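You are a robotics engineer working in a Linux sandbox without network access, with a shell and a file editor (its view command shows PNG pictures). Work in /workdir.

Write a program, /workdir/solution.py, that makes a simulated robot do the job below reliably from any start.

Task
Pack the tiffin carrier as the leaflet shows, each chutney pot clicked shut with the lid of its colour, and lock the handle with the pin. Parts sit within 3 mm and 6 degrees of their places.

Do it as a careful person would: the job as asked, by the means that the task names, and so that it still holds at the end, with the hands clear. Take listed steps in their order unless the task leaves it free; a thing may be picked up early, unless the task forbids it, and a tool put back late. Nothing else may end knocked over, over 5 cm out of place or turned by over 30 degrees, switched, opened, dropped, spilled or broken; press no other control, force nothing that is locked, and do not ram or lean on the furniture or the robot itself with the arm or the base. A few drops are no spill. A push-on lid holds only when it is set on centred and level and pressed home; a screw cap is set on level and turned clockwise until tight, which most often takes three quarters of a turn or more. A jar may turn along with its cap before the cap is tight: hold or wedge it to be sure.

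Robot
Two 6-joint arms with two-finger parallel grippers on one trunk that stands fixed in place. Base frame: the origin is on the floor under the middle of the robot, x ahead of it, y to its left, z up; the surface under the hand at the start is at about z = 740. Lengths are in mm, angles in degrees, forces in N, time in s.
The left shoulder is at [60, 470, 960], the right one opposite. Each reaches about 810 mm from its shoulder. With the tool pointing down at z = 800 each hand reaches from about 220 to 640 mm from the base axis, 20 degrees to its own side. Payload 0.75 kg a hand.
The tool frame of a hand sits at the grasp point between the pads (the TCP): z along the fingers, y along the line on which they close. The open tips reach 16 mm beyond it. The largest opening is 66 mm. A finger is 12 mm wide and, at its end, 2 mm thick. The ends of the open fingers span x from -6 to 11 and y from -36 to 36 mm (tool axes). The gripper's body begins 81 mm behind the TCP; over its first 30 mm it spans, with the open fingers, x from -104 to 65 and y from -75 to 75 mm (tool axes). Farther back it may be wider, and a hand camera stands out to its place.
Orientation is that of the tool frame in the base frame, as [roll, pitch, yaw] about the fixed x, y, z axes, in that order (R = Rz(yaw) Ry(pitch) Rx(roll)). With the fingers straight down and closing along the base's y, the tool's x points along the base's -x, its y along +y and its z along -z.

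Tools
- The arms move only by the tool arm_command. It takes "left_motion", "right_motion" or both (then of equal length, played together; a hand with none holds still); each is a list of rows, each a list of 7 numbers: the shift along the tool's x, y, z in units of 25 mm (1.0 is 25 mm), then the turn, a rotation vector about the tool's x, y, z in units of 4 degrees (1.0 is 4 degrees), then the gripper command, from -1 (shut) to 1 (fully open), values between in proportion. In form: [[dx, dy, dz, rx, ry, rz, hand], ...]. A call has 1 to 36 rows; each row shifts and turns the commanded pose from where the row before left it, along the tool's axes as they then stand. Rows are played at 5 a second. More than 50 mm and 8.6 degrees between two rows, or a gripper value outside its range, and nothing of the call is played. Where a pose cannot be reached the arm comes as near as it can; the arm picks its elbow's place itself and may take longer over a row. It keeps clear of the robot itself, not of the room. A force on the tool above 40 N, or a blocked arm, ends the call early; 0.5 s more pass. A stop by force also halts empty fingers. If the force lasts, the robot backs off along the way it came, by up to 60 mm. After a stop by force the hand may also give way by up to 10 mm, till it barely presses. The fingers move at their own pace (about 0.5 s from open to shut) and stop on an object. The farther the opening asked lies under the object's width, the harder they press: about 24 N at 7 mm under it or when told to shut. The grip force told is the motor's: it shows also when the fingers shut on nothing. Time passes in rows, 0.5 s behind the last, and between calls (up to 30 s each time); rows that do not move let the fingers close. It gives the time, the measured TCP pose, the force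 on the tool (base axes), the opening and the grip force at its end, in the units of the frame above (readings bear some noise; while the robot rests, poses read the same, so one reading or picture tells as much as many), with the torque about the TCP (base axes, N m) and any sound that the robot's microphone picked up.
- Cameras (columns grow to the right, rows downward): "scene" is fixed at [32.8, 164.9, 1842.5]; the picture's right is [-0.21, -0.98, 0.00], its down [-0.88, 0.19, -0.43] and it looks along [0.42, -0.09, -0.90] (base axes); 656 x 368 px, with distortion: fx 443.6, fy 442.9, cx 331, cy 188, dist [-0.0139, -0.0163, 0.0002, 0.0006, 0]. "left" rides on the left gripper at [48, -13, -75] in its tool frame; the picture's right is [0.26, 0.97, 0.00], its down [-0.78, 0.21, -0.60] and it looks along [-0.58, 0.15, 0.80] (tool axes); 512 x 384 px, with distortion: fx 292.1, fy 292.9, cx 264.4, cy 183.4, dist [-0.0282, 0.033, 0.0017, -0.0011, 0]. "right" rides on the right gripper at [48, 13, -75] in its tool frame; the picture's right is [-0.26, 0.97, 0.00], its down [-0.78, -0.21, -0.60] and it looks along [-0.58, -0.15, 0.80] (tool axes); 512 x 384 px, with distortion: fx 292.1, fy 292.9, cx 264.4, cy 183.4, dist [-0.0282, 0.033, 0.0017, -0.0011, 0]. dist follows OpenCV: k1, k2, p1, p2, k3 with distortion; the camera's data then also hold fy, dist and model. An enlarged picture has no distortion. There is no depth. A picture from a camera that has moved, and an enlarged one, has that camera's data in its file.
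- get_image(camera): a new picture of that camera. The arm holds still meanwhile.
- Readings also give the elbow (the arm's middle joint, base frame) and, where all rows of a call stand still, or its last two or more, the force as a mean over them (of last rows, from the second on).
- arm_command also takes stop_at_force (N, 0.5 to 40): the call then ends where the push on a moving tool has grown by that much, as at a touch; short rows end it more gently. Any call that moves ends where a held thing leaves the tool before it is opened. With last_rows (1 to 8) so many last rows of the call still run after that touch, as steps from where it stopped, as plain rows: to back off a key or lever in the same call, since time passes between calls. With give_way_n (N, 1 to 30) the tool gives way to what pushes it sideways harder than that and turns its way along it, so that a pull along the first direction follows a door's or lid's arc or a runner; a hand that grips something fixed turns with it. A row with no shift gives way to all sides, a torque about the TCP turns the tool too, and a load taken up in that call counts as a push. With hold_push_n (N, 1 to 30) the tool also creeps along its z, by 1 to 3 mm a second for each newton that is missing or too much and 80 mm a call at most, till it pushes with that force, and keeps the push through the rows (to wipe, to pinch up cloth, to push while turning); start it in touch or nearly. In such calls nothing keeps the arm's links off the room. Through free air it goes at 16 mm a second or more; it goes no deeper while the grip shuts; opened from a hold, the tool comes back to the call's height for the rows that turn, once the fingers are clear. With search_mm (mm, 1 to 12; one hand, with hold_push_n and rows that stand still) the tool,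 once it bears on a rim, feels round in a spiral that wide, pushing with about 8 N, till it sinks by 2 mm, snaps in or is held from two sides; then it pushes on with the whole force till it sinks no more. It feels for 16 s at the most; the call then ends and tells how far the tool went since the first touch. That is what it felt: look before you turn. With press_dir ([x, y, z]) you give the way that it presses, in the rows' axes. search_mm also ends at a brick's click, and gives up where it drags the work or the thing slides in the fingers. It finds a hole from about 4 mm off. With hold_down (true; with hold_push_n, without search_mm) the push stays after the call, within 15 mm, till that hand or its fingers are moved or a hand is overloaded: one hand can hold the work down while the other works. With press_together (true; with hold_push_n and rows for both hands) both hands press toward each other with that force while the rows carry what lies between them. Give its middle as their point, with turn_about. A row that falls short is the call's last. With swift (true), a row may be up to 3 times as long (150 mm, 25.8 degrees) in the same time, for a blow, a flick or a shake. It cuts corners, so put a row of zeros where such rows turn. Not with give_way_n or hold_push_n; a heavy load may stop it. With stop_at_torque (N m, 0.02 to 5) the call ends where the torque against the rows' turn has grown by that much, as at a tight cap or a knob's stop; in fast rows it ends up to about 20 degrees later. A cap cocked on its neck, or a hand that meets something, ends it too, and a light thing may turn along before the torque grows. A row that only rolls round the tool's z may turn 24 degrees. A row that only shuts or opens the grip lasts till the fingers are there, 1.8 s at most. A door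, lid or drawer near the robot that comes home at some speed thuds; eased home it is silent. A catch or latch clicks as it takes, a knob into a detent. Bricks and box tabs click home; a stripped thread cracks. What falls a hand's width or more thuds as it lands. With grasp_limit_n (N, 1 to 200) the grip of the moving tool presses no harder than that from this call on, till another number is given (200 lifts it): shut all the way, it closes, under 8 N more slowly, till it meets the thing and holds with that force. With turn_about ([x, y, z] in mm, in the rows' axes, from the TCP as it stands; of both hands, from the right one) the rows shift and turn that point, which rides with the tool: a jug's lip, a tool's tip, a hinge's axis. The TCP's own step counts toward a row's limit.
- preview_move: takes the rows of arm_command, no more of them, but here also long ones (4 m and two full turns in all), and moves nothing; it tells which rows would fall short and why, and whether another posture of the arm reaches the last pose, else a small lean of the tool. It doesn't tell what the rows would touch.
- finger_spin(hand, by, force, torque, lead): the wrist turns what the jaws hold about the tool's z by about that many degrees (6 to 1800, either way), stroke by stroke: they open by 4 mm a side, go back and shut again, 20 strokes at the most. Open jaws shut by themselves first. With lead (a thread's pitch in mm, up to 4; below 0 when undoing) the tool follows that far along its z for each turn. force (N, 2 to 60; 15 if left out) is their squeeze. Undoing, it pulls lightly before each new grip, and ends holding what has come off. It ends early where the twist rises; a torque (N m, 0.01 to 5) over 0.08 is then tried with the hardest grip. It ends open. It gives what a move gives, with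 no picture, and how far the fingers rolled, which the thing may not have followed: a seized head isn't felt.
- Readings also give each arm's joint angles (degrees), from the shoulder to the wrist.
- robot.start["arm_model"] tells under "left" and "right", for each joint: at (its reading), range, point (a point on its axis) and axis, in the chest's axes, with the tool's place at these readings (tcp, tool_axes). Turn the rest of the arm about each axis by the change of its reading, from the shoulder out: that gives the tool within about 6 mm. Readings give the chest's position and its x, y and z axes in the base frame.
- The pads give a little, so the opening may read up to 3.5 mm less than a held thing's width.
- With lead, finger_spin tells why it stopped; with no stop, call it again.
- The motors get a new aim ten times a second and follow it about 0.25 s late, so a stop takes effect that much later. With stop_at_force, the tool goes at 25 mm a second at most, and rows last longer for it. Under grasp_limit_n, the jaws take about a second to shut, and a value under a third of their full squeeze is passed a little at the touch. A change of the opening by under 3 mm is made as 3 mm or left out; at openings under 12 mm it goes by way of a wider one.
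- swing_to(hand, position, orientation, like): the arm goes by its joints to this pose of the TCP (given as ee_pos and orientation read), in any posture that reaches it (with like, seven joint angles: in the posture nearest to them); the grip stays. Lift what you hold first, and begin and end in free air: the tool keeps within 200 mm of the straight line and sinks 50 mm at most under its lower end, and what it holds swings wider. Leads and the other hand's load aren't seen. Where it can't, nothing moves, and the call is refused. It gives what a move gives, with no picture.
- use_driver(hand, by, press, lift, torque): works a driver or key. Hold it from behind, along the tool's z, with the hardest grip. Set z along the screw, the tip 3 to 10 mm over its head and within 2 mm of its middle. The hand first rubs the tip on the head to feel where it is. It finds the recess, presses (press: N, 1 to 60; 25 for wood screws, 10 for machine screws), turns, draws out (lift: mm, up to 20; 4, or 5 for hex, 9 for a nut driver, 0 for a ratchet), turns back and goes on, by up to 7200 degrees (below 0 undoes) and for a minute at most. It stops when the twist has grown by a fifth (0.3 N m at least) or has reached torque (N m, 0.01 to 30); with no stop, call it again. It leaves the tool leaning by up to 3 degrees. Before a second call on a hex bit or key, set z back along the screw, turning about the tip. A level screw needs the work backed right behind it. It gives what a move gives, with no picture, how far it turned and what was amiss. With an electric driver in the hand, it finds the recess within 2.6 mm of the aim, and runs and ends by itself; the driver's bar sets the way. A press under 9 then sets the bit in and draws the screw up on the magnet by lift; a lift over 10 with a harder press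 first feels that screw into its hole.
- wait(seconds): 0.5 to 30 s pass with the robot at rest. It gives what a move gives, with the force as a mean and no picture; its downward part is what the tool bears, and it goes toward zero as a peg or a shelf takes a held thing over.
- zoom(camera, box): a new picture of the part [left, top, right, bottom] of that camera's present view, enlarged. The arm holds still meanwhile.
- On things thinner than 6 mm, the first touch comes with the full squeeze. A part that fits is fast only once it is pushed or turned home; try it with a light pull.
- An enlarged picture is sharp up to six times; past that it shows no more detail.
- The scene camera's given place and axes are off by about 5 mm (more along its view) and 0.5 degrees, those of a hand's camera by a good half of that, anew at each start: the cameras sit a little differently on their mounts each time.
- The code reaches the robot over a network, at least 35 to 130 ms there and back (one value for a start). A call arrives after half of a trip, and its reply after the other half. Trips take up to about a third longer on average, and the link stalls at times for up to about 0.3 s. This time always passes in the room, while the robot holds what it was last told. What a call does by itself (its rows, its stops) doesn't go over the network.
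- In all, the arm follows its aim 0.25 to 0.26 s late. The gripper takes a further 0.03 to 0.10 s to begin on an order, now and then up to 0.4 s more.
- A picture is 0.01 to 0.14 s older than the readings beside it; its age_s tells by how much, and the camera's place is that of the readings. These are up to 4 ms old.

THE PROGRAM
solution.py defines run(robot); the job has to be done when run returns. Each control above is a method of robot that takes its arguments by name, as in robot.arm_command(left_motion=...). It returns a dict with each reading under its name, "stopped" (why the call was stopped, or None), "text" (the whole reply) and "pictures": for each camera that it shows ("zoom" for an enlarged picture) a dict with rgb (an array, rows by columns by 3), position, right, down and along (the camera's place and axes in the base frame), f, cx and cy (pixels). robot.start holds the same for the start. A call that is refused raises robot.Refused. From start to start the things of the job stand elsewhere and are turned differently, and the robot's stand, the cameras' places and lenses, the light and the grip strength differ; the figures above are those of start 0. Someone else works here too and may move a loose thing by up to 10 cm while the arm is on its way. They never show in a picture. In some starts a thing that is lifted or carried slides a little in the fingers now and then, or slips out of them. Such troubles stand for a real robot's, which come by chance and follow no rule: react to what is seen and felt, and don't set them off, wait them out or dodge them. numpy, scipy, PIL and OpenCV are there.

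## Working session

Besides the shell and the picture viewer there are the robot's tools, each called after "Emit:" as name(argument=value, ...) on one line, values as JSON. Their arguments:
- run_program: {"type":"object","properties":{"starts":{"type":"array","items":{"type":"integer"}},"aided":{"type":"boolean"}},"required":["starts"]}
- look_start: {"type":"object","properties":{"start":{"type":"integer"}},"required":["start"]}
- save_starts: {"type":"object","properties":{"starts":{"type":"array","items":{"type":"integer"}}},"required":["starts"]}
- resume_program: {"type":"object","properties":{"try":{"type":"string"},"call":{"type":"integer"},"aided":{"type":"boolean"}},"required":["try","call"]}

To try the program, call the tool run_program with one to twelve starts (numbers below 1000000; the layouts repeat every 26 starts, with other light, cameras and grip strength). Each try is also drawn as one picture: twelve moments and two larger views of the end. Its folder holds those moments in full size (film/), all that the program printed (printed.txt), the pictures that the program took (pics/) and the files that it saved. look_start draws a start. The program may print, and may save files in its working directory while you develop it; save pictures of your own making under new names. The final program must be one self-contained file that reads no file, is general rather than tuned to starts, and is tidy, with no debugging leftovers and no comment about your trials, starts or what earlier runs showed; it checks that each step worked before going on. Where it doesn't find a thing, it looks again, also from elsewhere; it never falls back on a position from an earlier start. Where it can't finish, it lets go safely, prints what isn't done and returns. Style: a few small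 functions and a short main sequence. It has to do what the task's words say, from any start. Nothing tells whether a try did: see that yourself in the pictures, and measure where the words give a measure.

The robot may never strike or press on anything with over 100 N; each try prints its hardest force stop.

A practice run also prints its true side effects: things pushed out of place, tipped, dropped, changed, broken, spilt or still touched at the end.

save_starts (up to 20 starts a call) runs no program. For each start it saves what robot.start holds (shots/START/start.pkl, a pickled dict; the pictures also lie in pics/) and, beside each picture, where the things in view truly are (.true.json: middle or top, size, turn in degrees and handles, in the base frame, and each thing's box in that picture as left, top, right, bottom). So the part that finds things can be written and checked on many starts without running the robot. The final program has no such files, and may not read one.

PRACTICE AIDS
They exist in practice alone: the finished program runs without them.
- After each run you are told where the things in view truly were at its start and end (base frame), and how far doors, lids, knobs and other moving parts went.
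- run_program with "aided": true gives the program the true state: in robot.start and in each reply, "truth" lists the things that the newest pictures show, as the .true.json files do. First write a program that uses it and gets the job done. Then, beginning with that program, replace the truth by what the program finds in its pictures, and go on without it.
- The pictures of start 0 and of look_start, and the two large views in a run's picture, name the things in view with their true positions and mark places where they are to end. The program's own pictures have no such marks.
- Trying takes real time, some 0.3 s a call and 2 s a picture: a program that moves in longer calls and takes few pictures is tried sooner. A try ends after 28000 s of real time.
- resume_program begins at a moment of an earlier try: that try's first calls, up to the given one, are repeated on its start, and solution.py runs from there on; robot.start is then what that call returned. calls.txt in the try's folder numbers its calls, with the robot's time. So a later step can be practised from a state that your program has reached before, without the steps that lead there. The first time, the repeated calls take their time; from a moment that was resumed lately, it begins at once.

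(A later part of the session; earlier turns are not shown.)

```bash
cd /workdir; cat src/f_world.py src/g_plan.py
```

```text
# ---------------------------------------------------------------- the table and what is on it

SURVEY = [(-50, 25, 50, -10, 110, -100), (-10, 15, 95, -60, 90, -60), (-65, 10, 80, 10, 90, -50), (-65, 5, 90, 15, 85, -15),
          (-65, 10, 90, 50, 80, 50), (-65, 5, 105, 65, 45, 100), (-65, -5, 100, 35, 45, 115), (-55, 35, 55, 40, 95, 140),
          (-55, 35, 45, 50, 90, 135), (15, 25, 65, 15, 105, 130), (25, 0, 100, -5, 65, 100), (45, -20, 115, -15, 105, 65),
          (45, -10, 125, -55, 85, -20), (25, -10, 120, -60, 65, -30), (40, -5, 115, -60, 75, -80), (25, 25, 70, -55, 70, -110)]
PARK = (20, -35, 120, 0, 90, 0)
AREA = (220, -480), (800, 720)
LEAFLET_SLOPE = 1.75
PLATFORM = beads(10, box(span(130, 208, 13), span(-640, 640, 13), [826]))
KIT = [CARRIER, *TINS, LID, HANDLE, PIN, *[LADDOO] * 4, *[ROLL] * 3, *[POTS["green"]] * 2, POTS["red"], *[CAPS["green"]] * 2, CAPS["red"]]


class Thing:
    """A part of the kit. Its pose is None while it is not found."""

    def __init__(self, shape):
        self.shape, self.name, self.pose, self.home = shape, shape.name, None, None
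        self.packed, self.troubles, self.corrections = shape is CARRIER, 0, 0

    def body(self):
        return carry_beads(self.pose, self.shape.body)


class World:
    """Both arms, the parts of the kit, and everything else as spheres to keep clear of."""

    def __init__(self, robot):
        self.arms = self.packer, self.helper = Arm(robot, "left"), Arm(robot, "right")
        self.things = [Thing(shape) for shape in KIT]
        self.carrier, self.clutter, self.ground = self.things[0], PLATFORM, np.zeros((0, 3))
        self.swerves = itertools.cycle([0, 0, 5, 5, -5, -5])

    def of(self, shape):
        return [thing for thing in self.things if thing.shape is shape]

    def obstacles(self, *but):
        return np.vstack([self.clutter] + [thing.body() for thing in self.things if thing not in but and thing.pose is not None])

    def taken(self):
        return [carry(thing.pose, thing.shape.middle) for thing in self.things if thing.pose is not None]

    def stack(self):
        """The carrier and all that lies in it."""
        held = [arm.load for arm in self.arms]
        return [thing for thing in self.things if thing.pose is not None and thing not in held and inside(self, thing.pose)]

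    def top(self):
        """The uppermost of the carrier, the tins in it and their lid."""
        return [thing for thing in self.stack() if thing in self.things[:5]][-1]

    def move_stack(self, thing, pose):
        """Moves the carrier and all that lies in it, so that this one of them is at this pose."""
        change = pose @ inv(thing.pose)
        for other in self.stack():
            other.pose = change @ other.pose


def inside(world, pose, radius=70):
    return np.linalg.norm((pose - world.carrier.pose)[:2, 3]) < radius


def convincing(shape, share):
    return share > (0.55 if shape.pieces[0][1] in ("green", "red", "food", "warm") else 0.4)


def candidates(views, shape, count, taken, area=AREA, z=None):
    """Up to count convincing poses of the shape that are not where another thing is."""
    poses = []
    for T, share in find(views, shape, *area, 2 * count + 4, z):
        middle, knobs = carry(T, shape.middle), [piece for piece in shape.pieces if piece[1] == "black"]
        if knobs and support(views_of(views, shape, T), Shape("knob", knobs, slack=0.4), T) < 0.25:
            continue
        if convincing(shape, share) and all(np.linalg.norm((middle - other)[:2]) > 22 for other in taken):
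            poses.append(T)
            taken = taken + [middle]
    return poses[:count]


def turn_to_posts(views, T):
    """The pose of a carrier whose base is at T, turned so that its uprights match the pictures."""
    views = views_of(views, POSTS, T, 6)
    T = max((upright(T[:3, 3], yaw) for yaw in np.arange(0, 180, 1.0)), key=lambda T: support(views, POSTS, T))
    return fit(views, CARRIER, T, reach=2.0)[0]


def identify(world, views):
    """Gives every thing without a pose one from these views, if it can be found."""
    if world.carrier.pose is None:
        for T in candidates(views, BASE, 1, world.taken()):
            world.carrier.pose = turn_to_posts(views, T)
    tins = [(thing, inside) for thing, inside in zip(world.things[1:], INSIDES) if thing.pose is None]
    poses = candidates(views, TIN, len(tins), world.taken()) if tins else []
    fits = [[fit(views_of(views, TIN, T), thing.shape, T, reach=4.0)[0] for T in poses] for thing, _ in tins]
    match = [support(views_of(views, TIN, T), inside, T) for (_, inside), row in zip(tins, fits) for T in row]
    for i, j in zip(*linear_sum_assignment(-np.reshape(match, (len(tins), len(poses))))):
        tins[i][0].pose = fits[i][j]
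    for shape in dict.fromkeys(KIT[4:]):
        missing = [thing for thing in world.of(shape) if thing.pose is None]
        for thing, T in zip(missing, candidates(views, shape, len(missing), world.taken()) if missing else []):
            thing.pose = T


def refine(world, views, pairs):
    """Fits the calibration and all poses together to the features and the outlines, with the table level."""
    things = [thing for thing in world.things if thing.pose is not None]
    flat = [thing.shape in (CARRIER, LID, *TINS) for thing in things]
    sigma = np.array([thing.shape.freedom for thing in things])
    sigma[flat, 2] = 0.4
    for _ in range(2):
        seen = [[(view, marks[marks[:, 8] > 0]) for view in views_of(views, thing.shape, thing.pose, 12)
                 for marks in [edge_marks(view, thing.shape, thing.pose, 2.0)]] for thing in things]
        for thing in itertools.compress(things, flat):
            thing.pose[2, 3] = TABLE
        poses = lambda x: [nudge(thing.pose, d, thing.pose) for thing, d in zip(things, x.reshape(-1, 6))]

        def misses(x):
            return np.concatenate([epipolar_misses(views, pairs)] + [
                mark_misses(view, T, marks) * 0.25 / (thing.shape.slack + 0.2)
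                for thing, T, sights in zip(things, poses(x), seen) for view, marks in sights])

        for thing, T in zip(things, poses(calibrate(world.arms, views, misses, [2.0, 0.7, 0.5], sigma.ravel()))):
            thing.pose = T


def map_clutter(world, views):
    """Maps the bare table, and the heights of what is not of the kit: leaflets, the board, tall coloured things."""
    xs, ys = (np.arange(a - 80, b + 80, 6.0) for a, b in zip(*AREA))
    for view, thing in itertools.product(views, world.things):
        if thing.pose is not None:
            view.cover(carry(thing.pose, thing.shape.hull), 3.0)
    covered = plan_view(views, "steel", xs, ys, TABLE + 4) > 0.7
    paper = ndimage.binary_closing(covered & (plan_view(views, "paper", xs, ys, TABLE, 3) > 0.25), np.ones((5, 3)))
    paper = ndimage.binary_opening(paper & (xs > world.carrier.pose[0, 3])[:, None], np.ones((15, 5)))
    depth = np.cumsum(np.cumsum(paper, 0) > 0, 0) * 6.0
    heights = np.maximum(covered * 8.0, np.where(depth < 190, np.minimum(depth * LEAFLET_SLOPE, 280), 0))
    for z in range(50, 120, 10):
        tall = ndimage.binary_opening(plan_view(views, "vivid", xs, ys, TABLE + z, 1, 2.0) > 0.6, np.ones((3, 3)))
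        heights[tall & (heights < z)] = z
    zs = np.arange(4, 280, 8.0)
    full = heights[..., None] > zs
    skin = full & ~ndimage.binary_erosion(full, border_value=1)
    skin[..., 0] &= ~ndimage.binary_erosion(full[..., 0], iterations=2, border_value=1)
    stands = [carry_beads(upright([*thing.pose[:2, 3], TABLE], yaw_of(thing.pose)), STAND)
              for thing in world.of(HANDLE) + world.of(PIN) if thing.pose is not None]
    world.clutter = np.vstack([beads(4, box(xs, ys, TABLE + zs)[skin.ravel()]), *stands, PLATFORM])
    world.clutter[world.clutter[:, 2] > TABLE + 25, 3] = 9
    table = ndimage.binary_erosion(np.mean(plan_view(views, "warm", xs, ys, TABLE) > 0.5, axis=1) > 0.15, iterations=2)
    bare = (heights == 0) & table[:, None] & (ys > AREA[0][1]) & (ys < AREA[1][1])
    world.ground = box(xs, ys, [TABLE])[ndimage.binary_erosion(bare, iterations=4).ravel()]

# ---------------------------------------------------------------- planning grips and ways

class Solid:
    """A convex body, held as planes that bound it."""

    def __init__(self, corners):
        self.corners, self.middle, self.half = corners, (corners.min(0) + corners.max(0)) / 2, np.ptp(corners, axis=0) / 2
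        self.normals = np.vstack([np.unique(ConvexHull(corners).equations[:, :3].round(3), axis=0), ball(1, 70)])
        self.offsets = (corners @ self.normals.T).max(0)

    def gap(self, points, radii, enough):
        """The least gap to these spheres (their middles as three rows), or enough if it is more."""
        off = abs(points - self.middle[:, None]) - self.half[:, None]
        near = np.maximum(np.maximum(off[0], off[1]), off[2]) < enough + radii
        return ((self.normals @ points[:, near] - self.offsets[:, None]).max(0) - radii[near]).min(initial=enough)


FINGER = Solid(np.vstack([box(xs, ys, [z]) for z, xs, ys in [
    (16, (-4, 8), (0, 2)), (-29.5, (-22, 23), (2.5, 21)), (-47, (-27.5, 27.5), (3.5, 26)), (-74, (-19, 19), (4, 26))]]))
BODY = [Solid(corners) for corners in (
    box([-20, 20], [-75, 75], [-98, -74]), box([-31, 31], [-50, 50], [-99, -95]), box([-38, 16], [-17, 17], [-131, -98]),
    np.vstack([box([x], [-21, 21], [z]) for x, z in [(-104, -96), (-114, -118), (-73, -136), (-38, -134), (-38, -115)]]),
    np.vstack([disc(27, -131, 12), can(42, -240, -185, 12)]))]
CAMERA = {side: Solid(np.vstack([ball(13, 30) + [53, -13 * side, -82], [[20, -5 * side, -98]]])) for side in (1, -1)}
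DOWN = turn(Y * 180)


def room(arm, T, opening, obstacles, enough=12.0, load=None):
    """The least gap between the hand at T, with its load, and the obstacles or the table.

    The fingers may come closer than the rest, so their gaps count for more.
    """
    points, radii = T[:3, :3].T @ (obstacles[:, :3] - T[:3, 3]).T, obstacles[:, 3]
    folded = np.array([points[0], abs(points[1]) - opening / 2, points[2]])
    tips = carry(T, box([-4, 8], [-opening / 2 - 2, opening / 2 + 2], [16]))[:, 2].min() - TABLE
    gap = min(enough, 3 * tips, 2 + 1.5 * FINGER.gap(folded, radii, (enough - 2) / 1.5))
    for solid in BODY + [CAMERA[arm.side]] + ([load] if load else []):
        if gap > -3:
            gap = solid.gap(points, radii, min(gap, (solid.corners @ T[2, :3]).min() + T[2, 3] - TABLE))
    return gap


def around(obstacles, point, radius):
    """Those obstacles that a hand working at this point may meet."""
    offsets = obstacles[:, :3] - point
    return obstacles[np.hypot(offsets[:, 0], offsets[:, 1]) < np.minimum(radius, 90 + 3 * (offsets[:, 2] + 10))]


class Grip:
    """A way to hold a part: the tool's pose in the part's frame, the width between the pads, the squeeze,
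    the height from which the part is let go, and a cost for being awkward."""

    def __init__(self, contact, pad, lean, width, force, tilt=0.0, drop=0.0, cost=0.0, aside=0.0):
        self.pose = contact @ turn(X * tilt) @ turn(Y * -lean) @ DOWN @ shift([-2 - aside, 0, -pad])
        self.width, self.force, self.drop = width, force, drop
        self.cost = cost + 0.1 * ((lean + 5) / 25) ** 2 + 0.05 * (tilt / 25) ** 2 + 0.03 * drop


@functools.cache
def grips_of(shape, use="pack"):
    """The ways to hold a part: to pack it, to shift it on the table, or to slide it in the carrier."""
    leans = range(-45, 56, 5) if use == "shift" else range(-30, 46, 5)
    if shape in TINS:
        return [Grip(turn(Z * side) @ shift([0, RIM - 1, RIM_HEIGHT - 19]) @ turn(Z * flip), 16, lean, 2, 200,
                     cost=abs(lean) / 100 + abs(side) / 300)
                for side in (-16, 0, 16) for flip in (0, 180) for lean in range(-30, 31, 5)]
    if shape is ROLL and use == "shift":
        return [Grip(shift(X * along), max(12, 8 + abs(tilt) / 5), lean, 25, 3, tilt, 1, abs(along) / 150)
                for along in (-20, -10, 0, 10, 20) for lean in leans[1::2] for tilt in range(-24, 25, 8)]
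    if shape is LADDOO and use == "shift":
        return [Grip(np.eye(4), 12, lean, 33, 4.5, tilt, 1) for lean in leans for tilt in range(-20, 21, 10)]
    if shape is LADDOO and use == "slide":
        return [Grip(np.eye(4), 16.5, lean, 33, 4.5, tilt) for lean in leans for tilt in (-8, 0, 8)]
    if shape is ROLL:
        return [Grip(shift(X * along), 13.5, lean, 25, 3, tilt, 5 + abs(tilt) / 4 + more, abs(along) / 150)
                for along in range(-20, 21, 8) for lean in range(-24, 41, 8) for tilt in range(-24, 25, 6) for more in (0, 3, 6, 9)]
    if shape is LADDOO:
        return [Grip(np.eye(4), 13, lean, 33, 4.5, tilt, drop) for lean in leans for tilt in (-8, 0, 8) for drop in (1, 3, 5, 8)]
    if shape in POTS.values():
        return [Grip(shift(Z * z), 16, lean, 32, 10, cost=abs(z - 16) / 60) for lean in leans for z in (16, 20)]
    if shape in CAPS.values():
        return [Grip(shift(Z * (2.8 + abs(lean) / 25)), 16, lean, 36.5, 10, aside=np.clip(lean / 6, -3, 3)) for lean in leans]
    if shape is LID:
        return [Grip(shift(Z * (12 + abs(lean) / 15)), 16, lean, 35, 200) for lean in leans]
    if shape is HANDLE:
        return [Grip(shift(Z * 44), 10, lean, 18, 200, tilt) for lean in leans for tilt in range(-20, 21, 10)]
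    return [Grip(shift(X * -91), 10, lean, 18, 200, cost=abs(lean - 15) / 40) for lean in range(-15, 56, 5)]


def alike(shape, pose):
    """The poses in which the part looks the same as in this one."""
    if shape is PIN:
        return [frame(pose[:3, 3], Z, pose[:3, 0]) @ turn(X * roll) for roll in sorted(range(-80, 81, 5), key=abs)]
    return [pose @ turn(Z * yaw) for yaw in range(0, 360, shape.period or 10)]


def ways_out(world, shape, pose):
    """Lists of shifts that lead a part from this pose out into free air."""
    if not inside(world, pose):
        return [[Z * z for z in (0, 15, 40)]]
    if shape is PIN:
        return [[-pose[:3, 0] * x for x in (0, 25, 80, 170)]]
    top = world.carrier.pose[2, 3] + POST_TOP + 12 + shape.rest * shape.small - pose[2, 3]
    if not shape.small:
        return [[Z * z for z in (0, 15, (top + 15) / 2, top)]]
    across = world.carrier.pose[:3, 1] * -np.sign(world.carrier.pose[0, 1])
    return [[Z * z for z in (0, 15, 45)] + [Z * (45 + k * max(top - 45, 30)) + across * k * out for k in (0.3, 0.6, 1)]
            for out in (0, 60)]


def way_in(world, pose, grip, way_out):
    """The shifts by which the open hand comes to a part: along its fingers, or as the part leaves the carrier."""
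    return way_out if inside(world, pose) else [-(pose @ grip.pose)[:3, 2] * z for z in (0, 20, 40, 60)]


def strain(q):
    """A cost for joints near their limits."""
    return (0.2 * np.exp((q[1] - 68) / 2) + 0.1 * np.exp((30 - q[2]) / 10) + 0.03 * (q[3] / 60) ** 2
            + 0.2 * np.exp((15 - q[4]) / 3) + 0.03 * (q[5] / 150) ** 2)


def rate(world, arm, thing, grip, pose, obstacles, picking, worst=2.5, spare=4.0):
    """The least risk of using this grip at one of the poses that are like this one, that pose, and the way out."""
    best = worst, None, None
    for P in alike(thing.shape, pose):
        T = shift(Z * (0 if picking else grip.drop)) @ P @ grip.pose
        q = arm.joints(T, spare)
        if q is None:
            continue
        base = strain(q)
        gap, checks = grip.width + (9 if picking and not inside(world, P) else 4), []
        if picking and not inside(world, P):
            own = np.vstack([obstacles, carry_beads(P, thing.shape.body - [0, 0, 0, 4])])
            checks = list(zip(way_in(world, P, grip, None), [gap, gap, gap, WIDEST], [own] * 4))
        for way in ways_out(world, thing.shape, P):
            risk = base
            for offset, opening, near in checks + [(offset, gap, obstacles) for offset in way]:
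                there = arm.joints(shift(offset) @ T, spare - 2)
                if there is None or abs(there - q).max() > 60:
                    break
                risk = max(risk, base + np.exp(-room(arm, shift(offset) @ T, opening, near) / 3) + 0.2 * np.exp((26 - there[2]) / 5))
                if risk >= best[0]:
                    break
            else:
                best = risk, P, way
    return best


class Plan:
    """The least risky of these grips for taking a thing at one pose and setting it down at another."""

    def __init__(self, world, arm, thing, source, target, grips=None, worst=4.0):
        near_source, near_target = (around(world.obstacles(thing), P[:3, 3], 250) for P in (source, target))
        self.arm, self.risk, self.grip = arm, worst, None
        for grip in sorted(grips or grips_of(thing.shape), key=lambda grip: grip.cost):
            if grip.cost > self.risk - 0.05 or all(arm.joints(P @ grip.pose, 4.0) is None for P in alike(thing.shape, source)):
                continue
            risk, end, _ = rate(world, arm, thing, grip, target, near_target, False, min(2.5, self.risk - grip.cost))
            if end is not None:
                more, start, way = rate(world, arm, thing, grip, source, near_source, True, min(2.5, self.risk - grip.cost - risk))
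                if start is not None:
                    self.risk, self.grip, self.source, self.way, self.target = grip.cost + risk + more, grip, start, way, target


def best_plan(world, thing, target, use="pack"):
    """The plan of the packing arm, or for the pin that of the arm which does it better."""
    arms = world.arms if thing.shape is PIN else [world.packer]
    return min((Plan(world, arm, thing, thing.pose, target, grips_of(thing.shape, use)) for arm in arms), key=lambda plan: plan.risk)


def good_grips(world, arm, thing, target):
    """Grips of all slants that serve well for setting a thing down at this pose, and the risk of the best."""
    near, least, rated = around(world.obstacles(thing), target[:3, 3], 250), 2.5, {}
    for grip in sorted(grips_of(thing.shape), key=lambda grip: grip.cost):
        slant = tuple(np.round(4 * grip.pose[:2, 2]))
        worst = min(least + 0.6, rated.get(slant, [3.0])[0]) - grip.cost
        risk, end, _ = rate(world, arm, thing, grip, target, near, False, worst) if worst > 0.03 else (0, None, None)
        if end is not None:
            rated[slant], least = (risk + grip.cost, grip), min(least, risk + grip.cost)
    return [grip for risk, grip in rated.values() if risk < least + 0.6], least


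def free_points(world, thing, arm):
    """Points of bare table with room for a thing, those first that lie best for this arm and the packing one."""
    gaps = cKDTree(world.obstacles(thing)[:, :2]).query(world.ground[:, :2])[0]
    far = np.max([np.linalg.norm((world.ground - one.shoulder)[:, :2], axis=1) for one in (arm, world.packer)], axis=0)
    merit = np.minimum(gaps, max(55, thing.shape.size + 15)) - 0.25 * np.maximum(far, 480) - 1e3 * (gaps < 28)
    while True:
        yield (point := world.ground[merit.argmax()])
        merit[np.linalg.norm(world.ground - point, axis=1) < 25] = -np.inf


def free_spots(world, thing, arm, count):
    """Poses for a thing, clear of other things, at so many free points."""
    others, spots = world.obstacles(thing), []
    tree = cKDTree(others[:, :2])
    for point in itertools.islice(free_points(world, thing, arm), count):
        for yaw in range(0, max(thing.shape.period, 1), 15):
            pose = upright(point + Z * thing.shape.rest, yaw)
            body = carry_beads(pose, thing.shape.body)
            if (tree.query(body[:, :2])[0] - body[:, 3]).min() > 10:
                spots.append(pose)
    return spots


def plan_for(world, thing, target):
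    """The next move that brings a thing toward its target: straight there, or to a spot where it can be taken better."""
    packer, loose = world.packer, grips_of(thing.shape, "shift")
    grips, least = good_grips(world, packer, thing, target)
    best = best_plan(world, thing, target)
    if best.grip and (best.risk < least + 0.5 or not thing.shape.small):
        return best
    bound = best.risk - 0.4
    for arm in world.arms if grips else ():
        if not Plan(world, arm, thing, thing.pose, thing.pose, loose).grip:
            continue
        spots = free_spots(world, thing, arm, 8)
        onward = [Plan(world, packer, thing, pose, target, grips).risk for pose in spots]
        if min(onward, default=0) > bound and arm is not packer:
            onward = [2.0 + Plan(world, packer, thing, pose, pose, loose[::3]).risk / 4 for pose in spots]
        for risk, pose in sorted(zip(onward, spots), key=lambda pair: pair[0])[:12]:
            plan = Plan(world, arm, thing, thing.pose, pose, loose, min(4.0, 2 * (bound - risk)))
            if plan.grip:
                best, bound = plan, risk + plan.risk / 2 - 0.05
    return best


def nearer(world, arm):
    """A shift, of well under 5 cm, by which the tin in this hand can draw a far carrier better into reach."""
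    others, middle, tool = world.obstacles(world.carrier, arm.load), world.carrier.pose[:3, 3], arm.tool()
    shifts = sorted(box(span(-42, 42, 6), span(-42, 42, 6), [0]), key=lambda d: (
        max(np.linalg.norm((middle + d - arm.shoulder)[:2]), 590) + 0.3 * np.linalg.norm(d)))
    free = lambda d: ((np.linalg.norm((others[:, :3] - middle - d)[:, :2], axis=1) - others[:, 3]).min() > 82
                      and room(arm, shift(d) @ tool, 12, others) > 8)
    return next(d for d in shifts if np.linalg.norm(d) < 10 or (np.linalg.norm(d) < 42 and free(d)))


def burden(arm):
    """What the hand holds, as a solid in the tool's frame."""
    return Solid(carry(arm.hold, arm.load.shape.hull)) if arm.load else None


def vantage(world, arm, point, distance, slant=Z, ray=None):
    """Joint readings, near the present ones, from which the camera sees this point from about that side, or None.

    The point then lies just past the fingertips, or else on this ray from the camera, in the tool's axes;
    with a ray, only the steepness of the slant counts.
    """
    line, care = (arm.lens()[:3, :3] @ unit([0, -0.22, 1]), 1) if ray is None else (ray, 3 * Z)
    now, options = arm.tool(arm.wish), []
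    for yaw, *lean in itertools.product(range(-180, 180, 30), range(-60, 61, 15), range(-60, 61, 15)):
        R = turn([*lean, 0]) @ turn(Z * (yaw + yaw_of(now))) @ turn(X * 180)
        T = shift(point - carry(R, arm.lens()[:3, 3] + distance * line)) @ R
        q = arm.joints(T, 3.0)
        if q is not None and T[0, 3] > 180:
            options.append((100 * np.linalg.norm(care * (carry(R, line) + unit(slant))) + 0.1 * np.linalg.norm(q - arm.wish), q))
    obstacles, load = world.obstacles(arm.load), burden(arm)
    for _, q in sorted(options, key=lambda pair: pair[0])[:60]:
        if room(arm, arm.tool(q), WIDEST, obstacles, 24.0, load) > 22:
            return q
    return None if distance > 400 else vantage(world, arm, point, distance + 30, slant, ray)


def raised(arm, q, z):
    """The joint readings with the tool lifted to this height, and drawn in as far as that needs."""
    T = arm.tool(q)
    inward = unit((arm.shoulder - T[:3, 3]) * [1, 1, 0])
    lifted = (arm.joints(shift(Z * max(z - T[2, 3], 0) + inward * d) @ T) for d in range(0, 240, 20))
    return next((p for p in lifted if p is not None and abs(p - q).max() < 90), q)


def levelled(arm, q):
    """Joint readings near q at which the load is upright."""
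    T = arm.tool(q)
    p = arm.joints(spun(T, np.degrees(np.cross((T @ arm.hold)[:3, 2], Z))))
    return q if p is None or abs(p - q).max() > 30 else p


def route(world, arm, goal):
    """Takes the hand to these joint readings by the lowest way that has room."""
    obstacles, load, best = world.obstacles(arm.load), burden(arm), (-np.inf, None)
    gap = lambda T: room(arm, T, arm.opening, around(obstacles, T[:3, 3] - Z * 70, 300), 30.0, load)
    ends = [(T[:3, 3], gap(T)) for T in (arm.tool(arm.wish), arm.tool(goal))]
    for z in (0, 840, 890, 940, 990, 1040, 1090):
        stops = [arm.wish, raised(arm, arm.wish, z), raised(arm, goal, z), goal]
        path = [q for a, b in zip(stops, stops[1:]) for q in np.linspace(a, b, int(abs(a - b).max() / 2.5) + 2)[1:]]
        if arm.load and arm.load.shape in POTS.values():
            path = [levelled(arm, q) for q in path[:-1]] + [goal]
        poses = [arm.tool(q) for q in path]
        spare = min(gap(T) - min(28, *(g + 0.15 * np.linalg.norm(T[:3, 3] - p) for p, g in ends)) for T in poses)
        best = max(best, (spare, path), key=lambda pair: pair[0])
        if spare > -3:
            break
    arm.travel(*best[1])
```

```bash
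cd /workdir; cat src/h_look.py
```

```text
# ---------------------------------------------------------------- looking

def tour(world, arm):
    """Pictures of the table from all round, taken by this arm; each tour goes a little otherwise."""
    views, swerve = [], next(world.swerves) * np.array([1, 0, 0, 0, 0, 2])
    for q in SURVEY:
        arm.travel(arm.mirrored(q + swerve))
        views.append(arm.look())
    arm.travel(arm.mirrored(PARK))
    return views


def survey(world):
    """Calibrates the arms, finds the kit and maps the rest."""
    for arm in world.arms:
        arm.resync()
    world.helper.travel(world.helper.mirrored(PARK))
    for _ in range(3):
        views = tour(world, world.packer) + tour(world, world.helper)
        pairs = match_features(views)
        calibrate(world.arms, views, lambda _: epipolar_misses(views, pairs), [24, 16, 12, 8, 6, 4, 3, 2, 1.5, 1, .7, .5, .5])
        identify(world, views)
        if world.carrier.pose is not None:
            refine(world, views, pairs)
            identify(world, views)
            return map_clutter(world, views)
    raise Trouble("the carrier is not in sight")


def park(world, arm):
    if abs(arm.wish - arm.mirrored(PARK)).max() > 1:
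        route(world, arm, arm.mirrored(PARK))


def look_at(world, arm, point, distance, slant=Z, radius=np.inf):
    """A view of this point and of what lies within this radius of it."""
    if (q := vantage(world, arm, point, distance, slant)) is None:
        raise Trouble(f"the {arm.name} hand finds no place to look from")
    route(world, arm, q)
    if not arm.load:
        arm.set_jaws(WIDEST)
    return arm.look(point, radius)


def past_load(view):
    """The view with what the hand holds marked as hiding the rest."""
    arm, past = view.arm, copy.copy(view)
    shape = arm.load.shape.rough
    past.cover(carry(arm.tool(view.q) @ arm.hold, shape.hull if shape is TIN else shape.corners), 2.0)
    return past


def into_tin(world, view):
    """The view of what is inside the uppermost tin."""
    return view.through(carry(world.top().pose, disc(RIM - 3, RIM_HEIGHT)))


def far_apart(A, B, mm, degrees):
    return np.linalg.norm((A - B)[:3, 3]) > mm or np.linalg.norm(twist(inv(A) @ B)) > degrees


def sight(view, thing):
    """Corrects where a loose thing lies by this view; raises Trouble if it is not about where it was."""
    shape = thing.shape
    pose, share = fit([view], shape, thing.pose, np.minimum(shape.freedom, [6, 6, 1.5, 0, 2, 5]), reach=6.0)
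    if not convincing(shape, share) or far_apart(thing.pose, pose, 9, 10):
        raise Trouble(f"the {thing.name} is not where it was")
    thing.pose = pose


def sight_stack(world, view, doubt):
    """Corrects where the carrier stands, within about this doubt; raises Trouble if the view shows it gone."""
    top, shape = world.top(), world.top().shape
    pose, share = fit([view], shape, top.pose, [doubt, doubt, 1, 0, 0, doubt / 2 * bool(shape.period)], reach=2 * doubt + 1)
    if convincing(shape, share):
        world.move_stack(top, pose)
    elif share < 0.2 and len(edge_marks(view, shape, top.pose, 1.0)) > 25:
        raise Trouble("the carrier is not where it was")


def sight_posts(world, view, shape, sigma, starts):
    """Corrects where the carrier stands by its uprights, seeking from these poses in its own frame."""
    fits = [fit([view], shape, world.carrier.pose @ start, sigma, reach=2.2) for start in starts]
    moved = lambda T: np.linalg.norm(carry(T - world.carrier.pose, shape.corners), axis=1).mean()
    pose, share = max(fits, key=lambda pair: pair[1] - 0.015 * moved(pair[0]))
    if share > 0.5:
        world.move_stack(world.carrier, pose)


def sight_seat(world, arm, thing):
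    """Looks from the side at the uppermost tin or lid. Gives its offset from the carrier's base, and its tilt."""
    carrier, shape = world.carrier.pose, thing.shape
    side, yaw = carrier[:3, 1] * np.sign(carrier[:3, 1] @ (arm.shoulder - carrier[:3, 3])), 2 * bool(shape.period)
    view = look_at(world, arm, carrier[:3, 3] + Z * 95, 330, Z + 0.8 * side, 130)
    level = thing.pose
    for reach in (6.0, 3.0):
        level = fit([view], shape, level, [3, 3, 0.5, 0, 0, yaw], reach=reach)[0]
    tilted = fit([view], shape, level, [3, 3, 2, 3, 3, yaw], reach=3.0)[0]
    beneath = upright([*level[:2, 3], carrier[2, 3]], yaw_of(carrier))
    view.cover(carry(beneath, can(60, 10, (level - beneath)[2, 3] + shape.pieces[0][0][0, 2])), 1.0)
    base, share = fit([view], BASE_ASLANT, beneath, [4, 4, 0.3, 0, 0, 0], reach=7.0)
    return (level - base)[:3, 3] * [1, 1, 0] if share > 0.6 else None, twist(inv(level) @ tilted) * [1, 1, 0]


def sight_closed(world, arm):
    """Corrects from above where the closed carrier stands by its lid, and how it is turned by its handle."""
    view, handle = look_at(world, arm, carry(world.top().pose, LID.middle), 240), world.of(HANDLE)[0]
    view = past_load(view) if arm.load else view
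    sight_stack(world, view, 4.0)
    fits = [fit([view], HANDLE.plain(), handle.pose @ turn(Z * yaw), [1.5, 1.5, 2, 0, 0, 3], reach=5.0) for yaw in range(-12, 13, 3)]
    pose, share = max(fits, key=lambda pair: pair[1])
    if share > 0.6:
        turned = (yaw_of(pose) - yaw_of(world.carrier.pose) + 90) % 180 - 90
        world.move_stack(world.carrier, world.carrier.pose @ turn(Z * turned))


def sight_load(arm, view, fresh=False):
    """Corrects how the load sits in the fingers by this view; raises Trouble if it is gone or far askew.

    Unless the grip is fresh, what was measured before stands till a view clearly shows something else.
    """
    tool, thing, shape = arm.tool(view.q), arm.load, arm.load.shape
    if not arm.holding():
        raise Trouble(f"the {thing.name} is not in the hand")
    looks = [shape if fresh else shape.plain()]
    if shape in (ROLL, LADDOO):
        squashed = shape.squashed(inv(arm.hold) @ np.diag([1, np.clip(arm.opening / arm.plan.grip.width, 0.7, 1), 1, 1]) @ arm.hold)
        looks = [squashed, squashed.plain()]
    pads, kept = tool @ shift([2, 0, 14]), tool @ arm.hold
    fitted = lambda slid: [fit([view], look, nudge(kept, slid, pads), [2, 1, 2, 3, 6, 2], pads, reach=6.0) for look in looks]
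    options = fitted(np.zeros(6)) + [(kept, support([view], look, kept) + (0 if fresh else 0.1)) for look in looks]
    if not convincing(shape, max(share for _, share in options) - 0.2):
        for x, z, pitch in itertools.product((-6, 0, 6), (-12, -6, 0, 6), (-20, -10, 0, 10, 20)):
            options += [(T, share - 0.15) for T, share in fitted(np.array([x, 0, z, 0, pitch, 0])) if convincing(shape, share - 0.15)]
    T, share = max(options, key=lambda pair: pair[1])
    if not convincing(shape, share + 0.12):
        raise Trouble(f"the {thing.name} sits badly in the hand")
    thing.pose, arm.hold = T, inv(tool) @ T


def sight_tip(world, arm):
    """Measures where the far end of the held pin is, against changing stretches of table, till two findings agree."""
    tips = [carry(arm.hold, TIP.middle)]
    for point in itertools.islice(free_points(world, arm.load, arm), 0, 48, 6):
        if (q := vantage(world, arm, point, 380, X + 0.5 * Z, unit(tips[0] - arm.lens()[:3, 3]))) is None:
            continue
        route(world, arm, q)
        pads, view = arm.tool() @ shift([2, 0, 14]), arm.look()
        swung = [nudge(arm.tool() @ arm.hold, pitch * np.eye(6)[4], pads) for pitch in np.arange(-26, 26, 0.5)]
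        steel = likeness(view.sample(view.project(np.array([carry(T, TIP.middle) for T in swung])))[0], "steel")
        ends = np.correlate(steel, np.repeat([-1, 1], 6) / 6)
        T = max(zip(ends, swung[7:]), key=lambda pair: pair[0] + 2 * support([view], PIN, pair[1]))[1]
        T = fit([view], PIN, T, [2, 1, 2, 1, 1, 1], pads, reach=4.0)[0]
        T, share = fit([arm.look(carry(T, TIP.middle), 45)], TIP, T, [0, 0, 0, 0, 0.5, 0.5], pads, reach=2.5)
        if share > 0.5:
            tips.append(carry(inv(arm.tool()) @ T, TIP.middle))
            if np.linalg.norm(tips[:-1] - tips[-1], axis=1).min() < 4:
                arm.hold = inv(arm.tool()) @ T
                return
    raise Trouble("the pin's tip is not to be seen")


def look_round(world, point):
    """Views of this point from above and from two sides, by the arm that is nearer to it."""
    arm, other = sorted(world.arms, key=lambda arm: np.linalg.norm(arm.shoulder - point))
    park(world, other)
    inward = unit((arm.shoulder - point) * [1, 1, 0])
    return [look_at(world, arm, point, 300, Z + 0.2 * inward + side * np.cross(Z, inward)) for side in (0.35, 0, -0.35)]


def look_all_over(world):
    views = []
    for arm in world.arms:
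        park(world, arm)
    for arm in world.arms:
        arm.set_jaws(WIDEST)
        views += tour(world, arm)
    return views


def find_carrier(world):
    """Looks for the carrier where it was, and then all over the table."""
    top = world.top()
    shape = BASE if top is world.carrier else top.shape
    loose = [thing.pose[:3, 3] for thing in world.things if thing.pose is not None and not inside(world, thing.pose)]
    for look in (lambda: look_round(world, carry(top.pose, shape.middle)), lambda: look_all_over(world)):
        views = look()
        pose, share = fit(views_of(views, shape, top.pose), top.shape, top.pose, [5, 5, 1, 0, 0, 4 * bool(top.shape.period)])
        if convincing(shape, share) and not far_apart(top.pose, pose, 4, 3):
            return world.move_stack(top, pose)
        for T in [pose] if convincing(shape, share) else candidates(views, shape, 1, loose, z=top.pose[2, 3]):
            if not shape.period:
                T = upright(T[:3, 3], yaw_of(turn_to_posts(views, upright([*T[:2, 3], TABLE])) @ inv(world.carrier.pose) @ top.pose))
            return world.move_stack(top, min(T, T @ turn(Z * 180), key=lambda P: np.linalg.norm(twist(inv(top.pose) @ P))))
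    raise Trouble("the carrier is not in sight")


def against_steel(shape):
    """The shape as it is seen when it lies in the carrier."""
    return shape if shape is LID else shape.plain()


def find_in_carrier(world, thing, views, last):
    """The pose of a thing that lies in or on the carrier, if these views show it there."""
    shape, top = against_steel(thing.shape), world.top()
    views = [into_tin(world, view) for view in views] if shape.small else views
    settled = lambda T: fit(views, shape, T, [3, 3, 4, 6, 6, 6], reach=5.0)
    others = [carry(one.pose, one.shape.middle) for one in world.things[7:] if one.packed and one.pose[2, 3] > top.pose[2, 3]]
    options = [settled(last)] if last is not None and inside(world, last) else []
    floor = TIN_FLOOR + shape.rest if shape.small else SEAT if top is world.carrier else PITCH
    for height in () if thing.shape in (HANDLE, PIN) else (floor, floor + 12, floor + 24):
        area = top.pose[:2, 3] - 50, top.pose[:2, 3] + 50
        options += [settled(T) for T in candidates(views, shape, 1, others * shape.small, area, top.pose[2, 3] + height)]
    fresh = [(T, share) for T, share in options if convincing(shape, share - 0.1) and T[2, 3] > top.pose[2, 3] + 1
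             and all(np.linalg.norm(carry(T, shape.middle) - other) > 10 for other in others)
             and not (shape.small and np.linalg.norm(carry(inv(top.pose) @ T, shape.corners)[:, :2], axis=1).max() > RIM + 2)]
    return max(fresh, key=lambda pair: pair[1])[0] if fresh else None


def find_again(world, thing):
    """Looks for a loose thing about where it was last, in the carrier, and then all over the table."""
    last, thing.pose = thing.pose, None
    if last is not None and not inside(world, last, 110):
        identify(world, look_round(world, np.r_[last[:2, 3], TABLE]))
    if thing.pose is None:
        views = look_round(world, carry(world.top().pose, TIN.middle))
        thing.pose = find_in_carrier(world, thing, views, last)
        identify(world, views)
    if thing.pose is None:
        identify(world, look_all_over(world))
```

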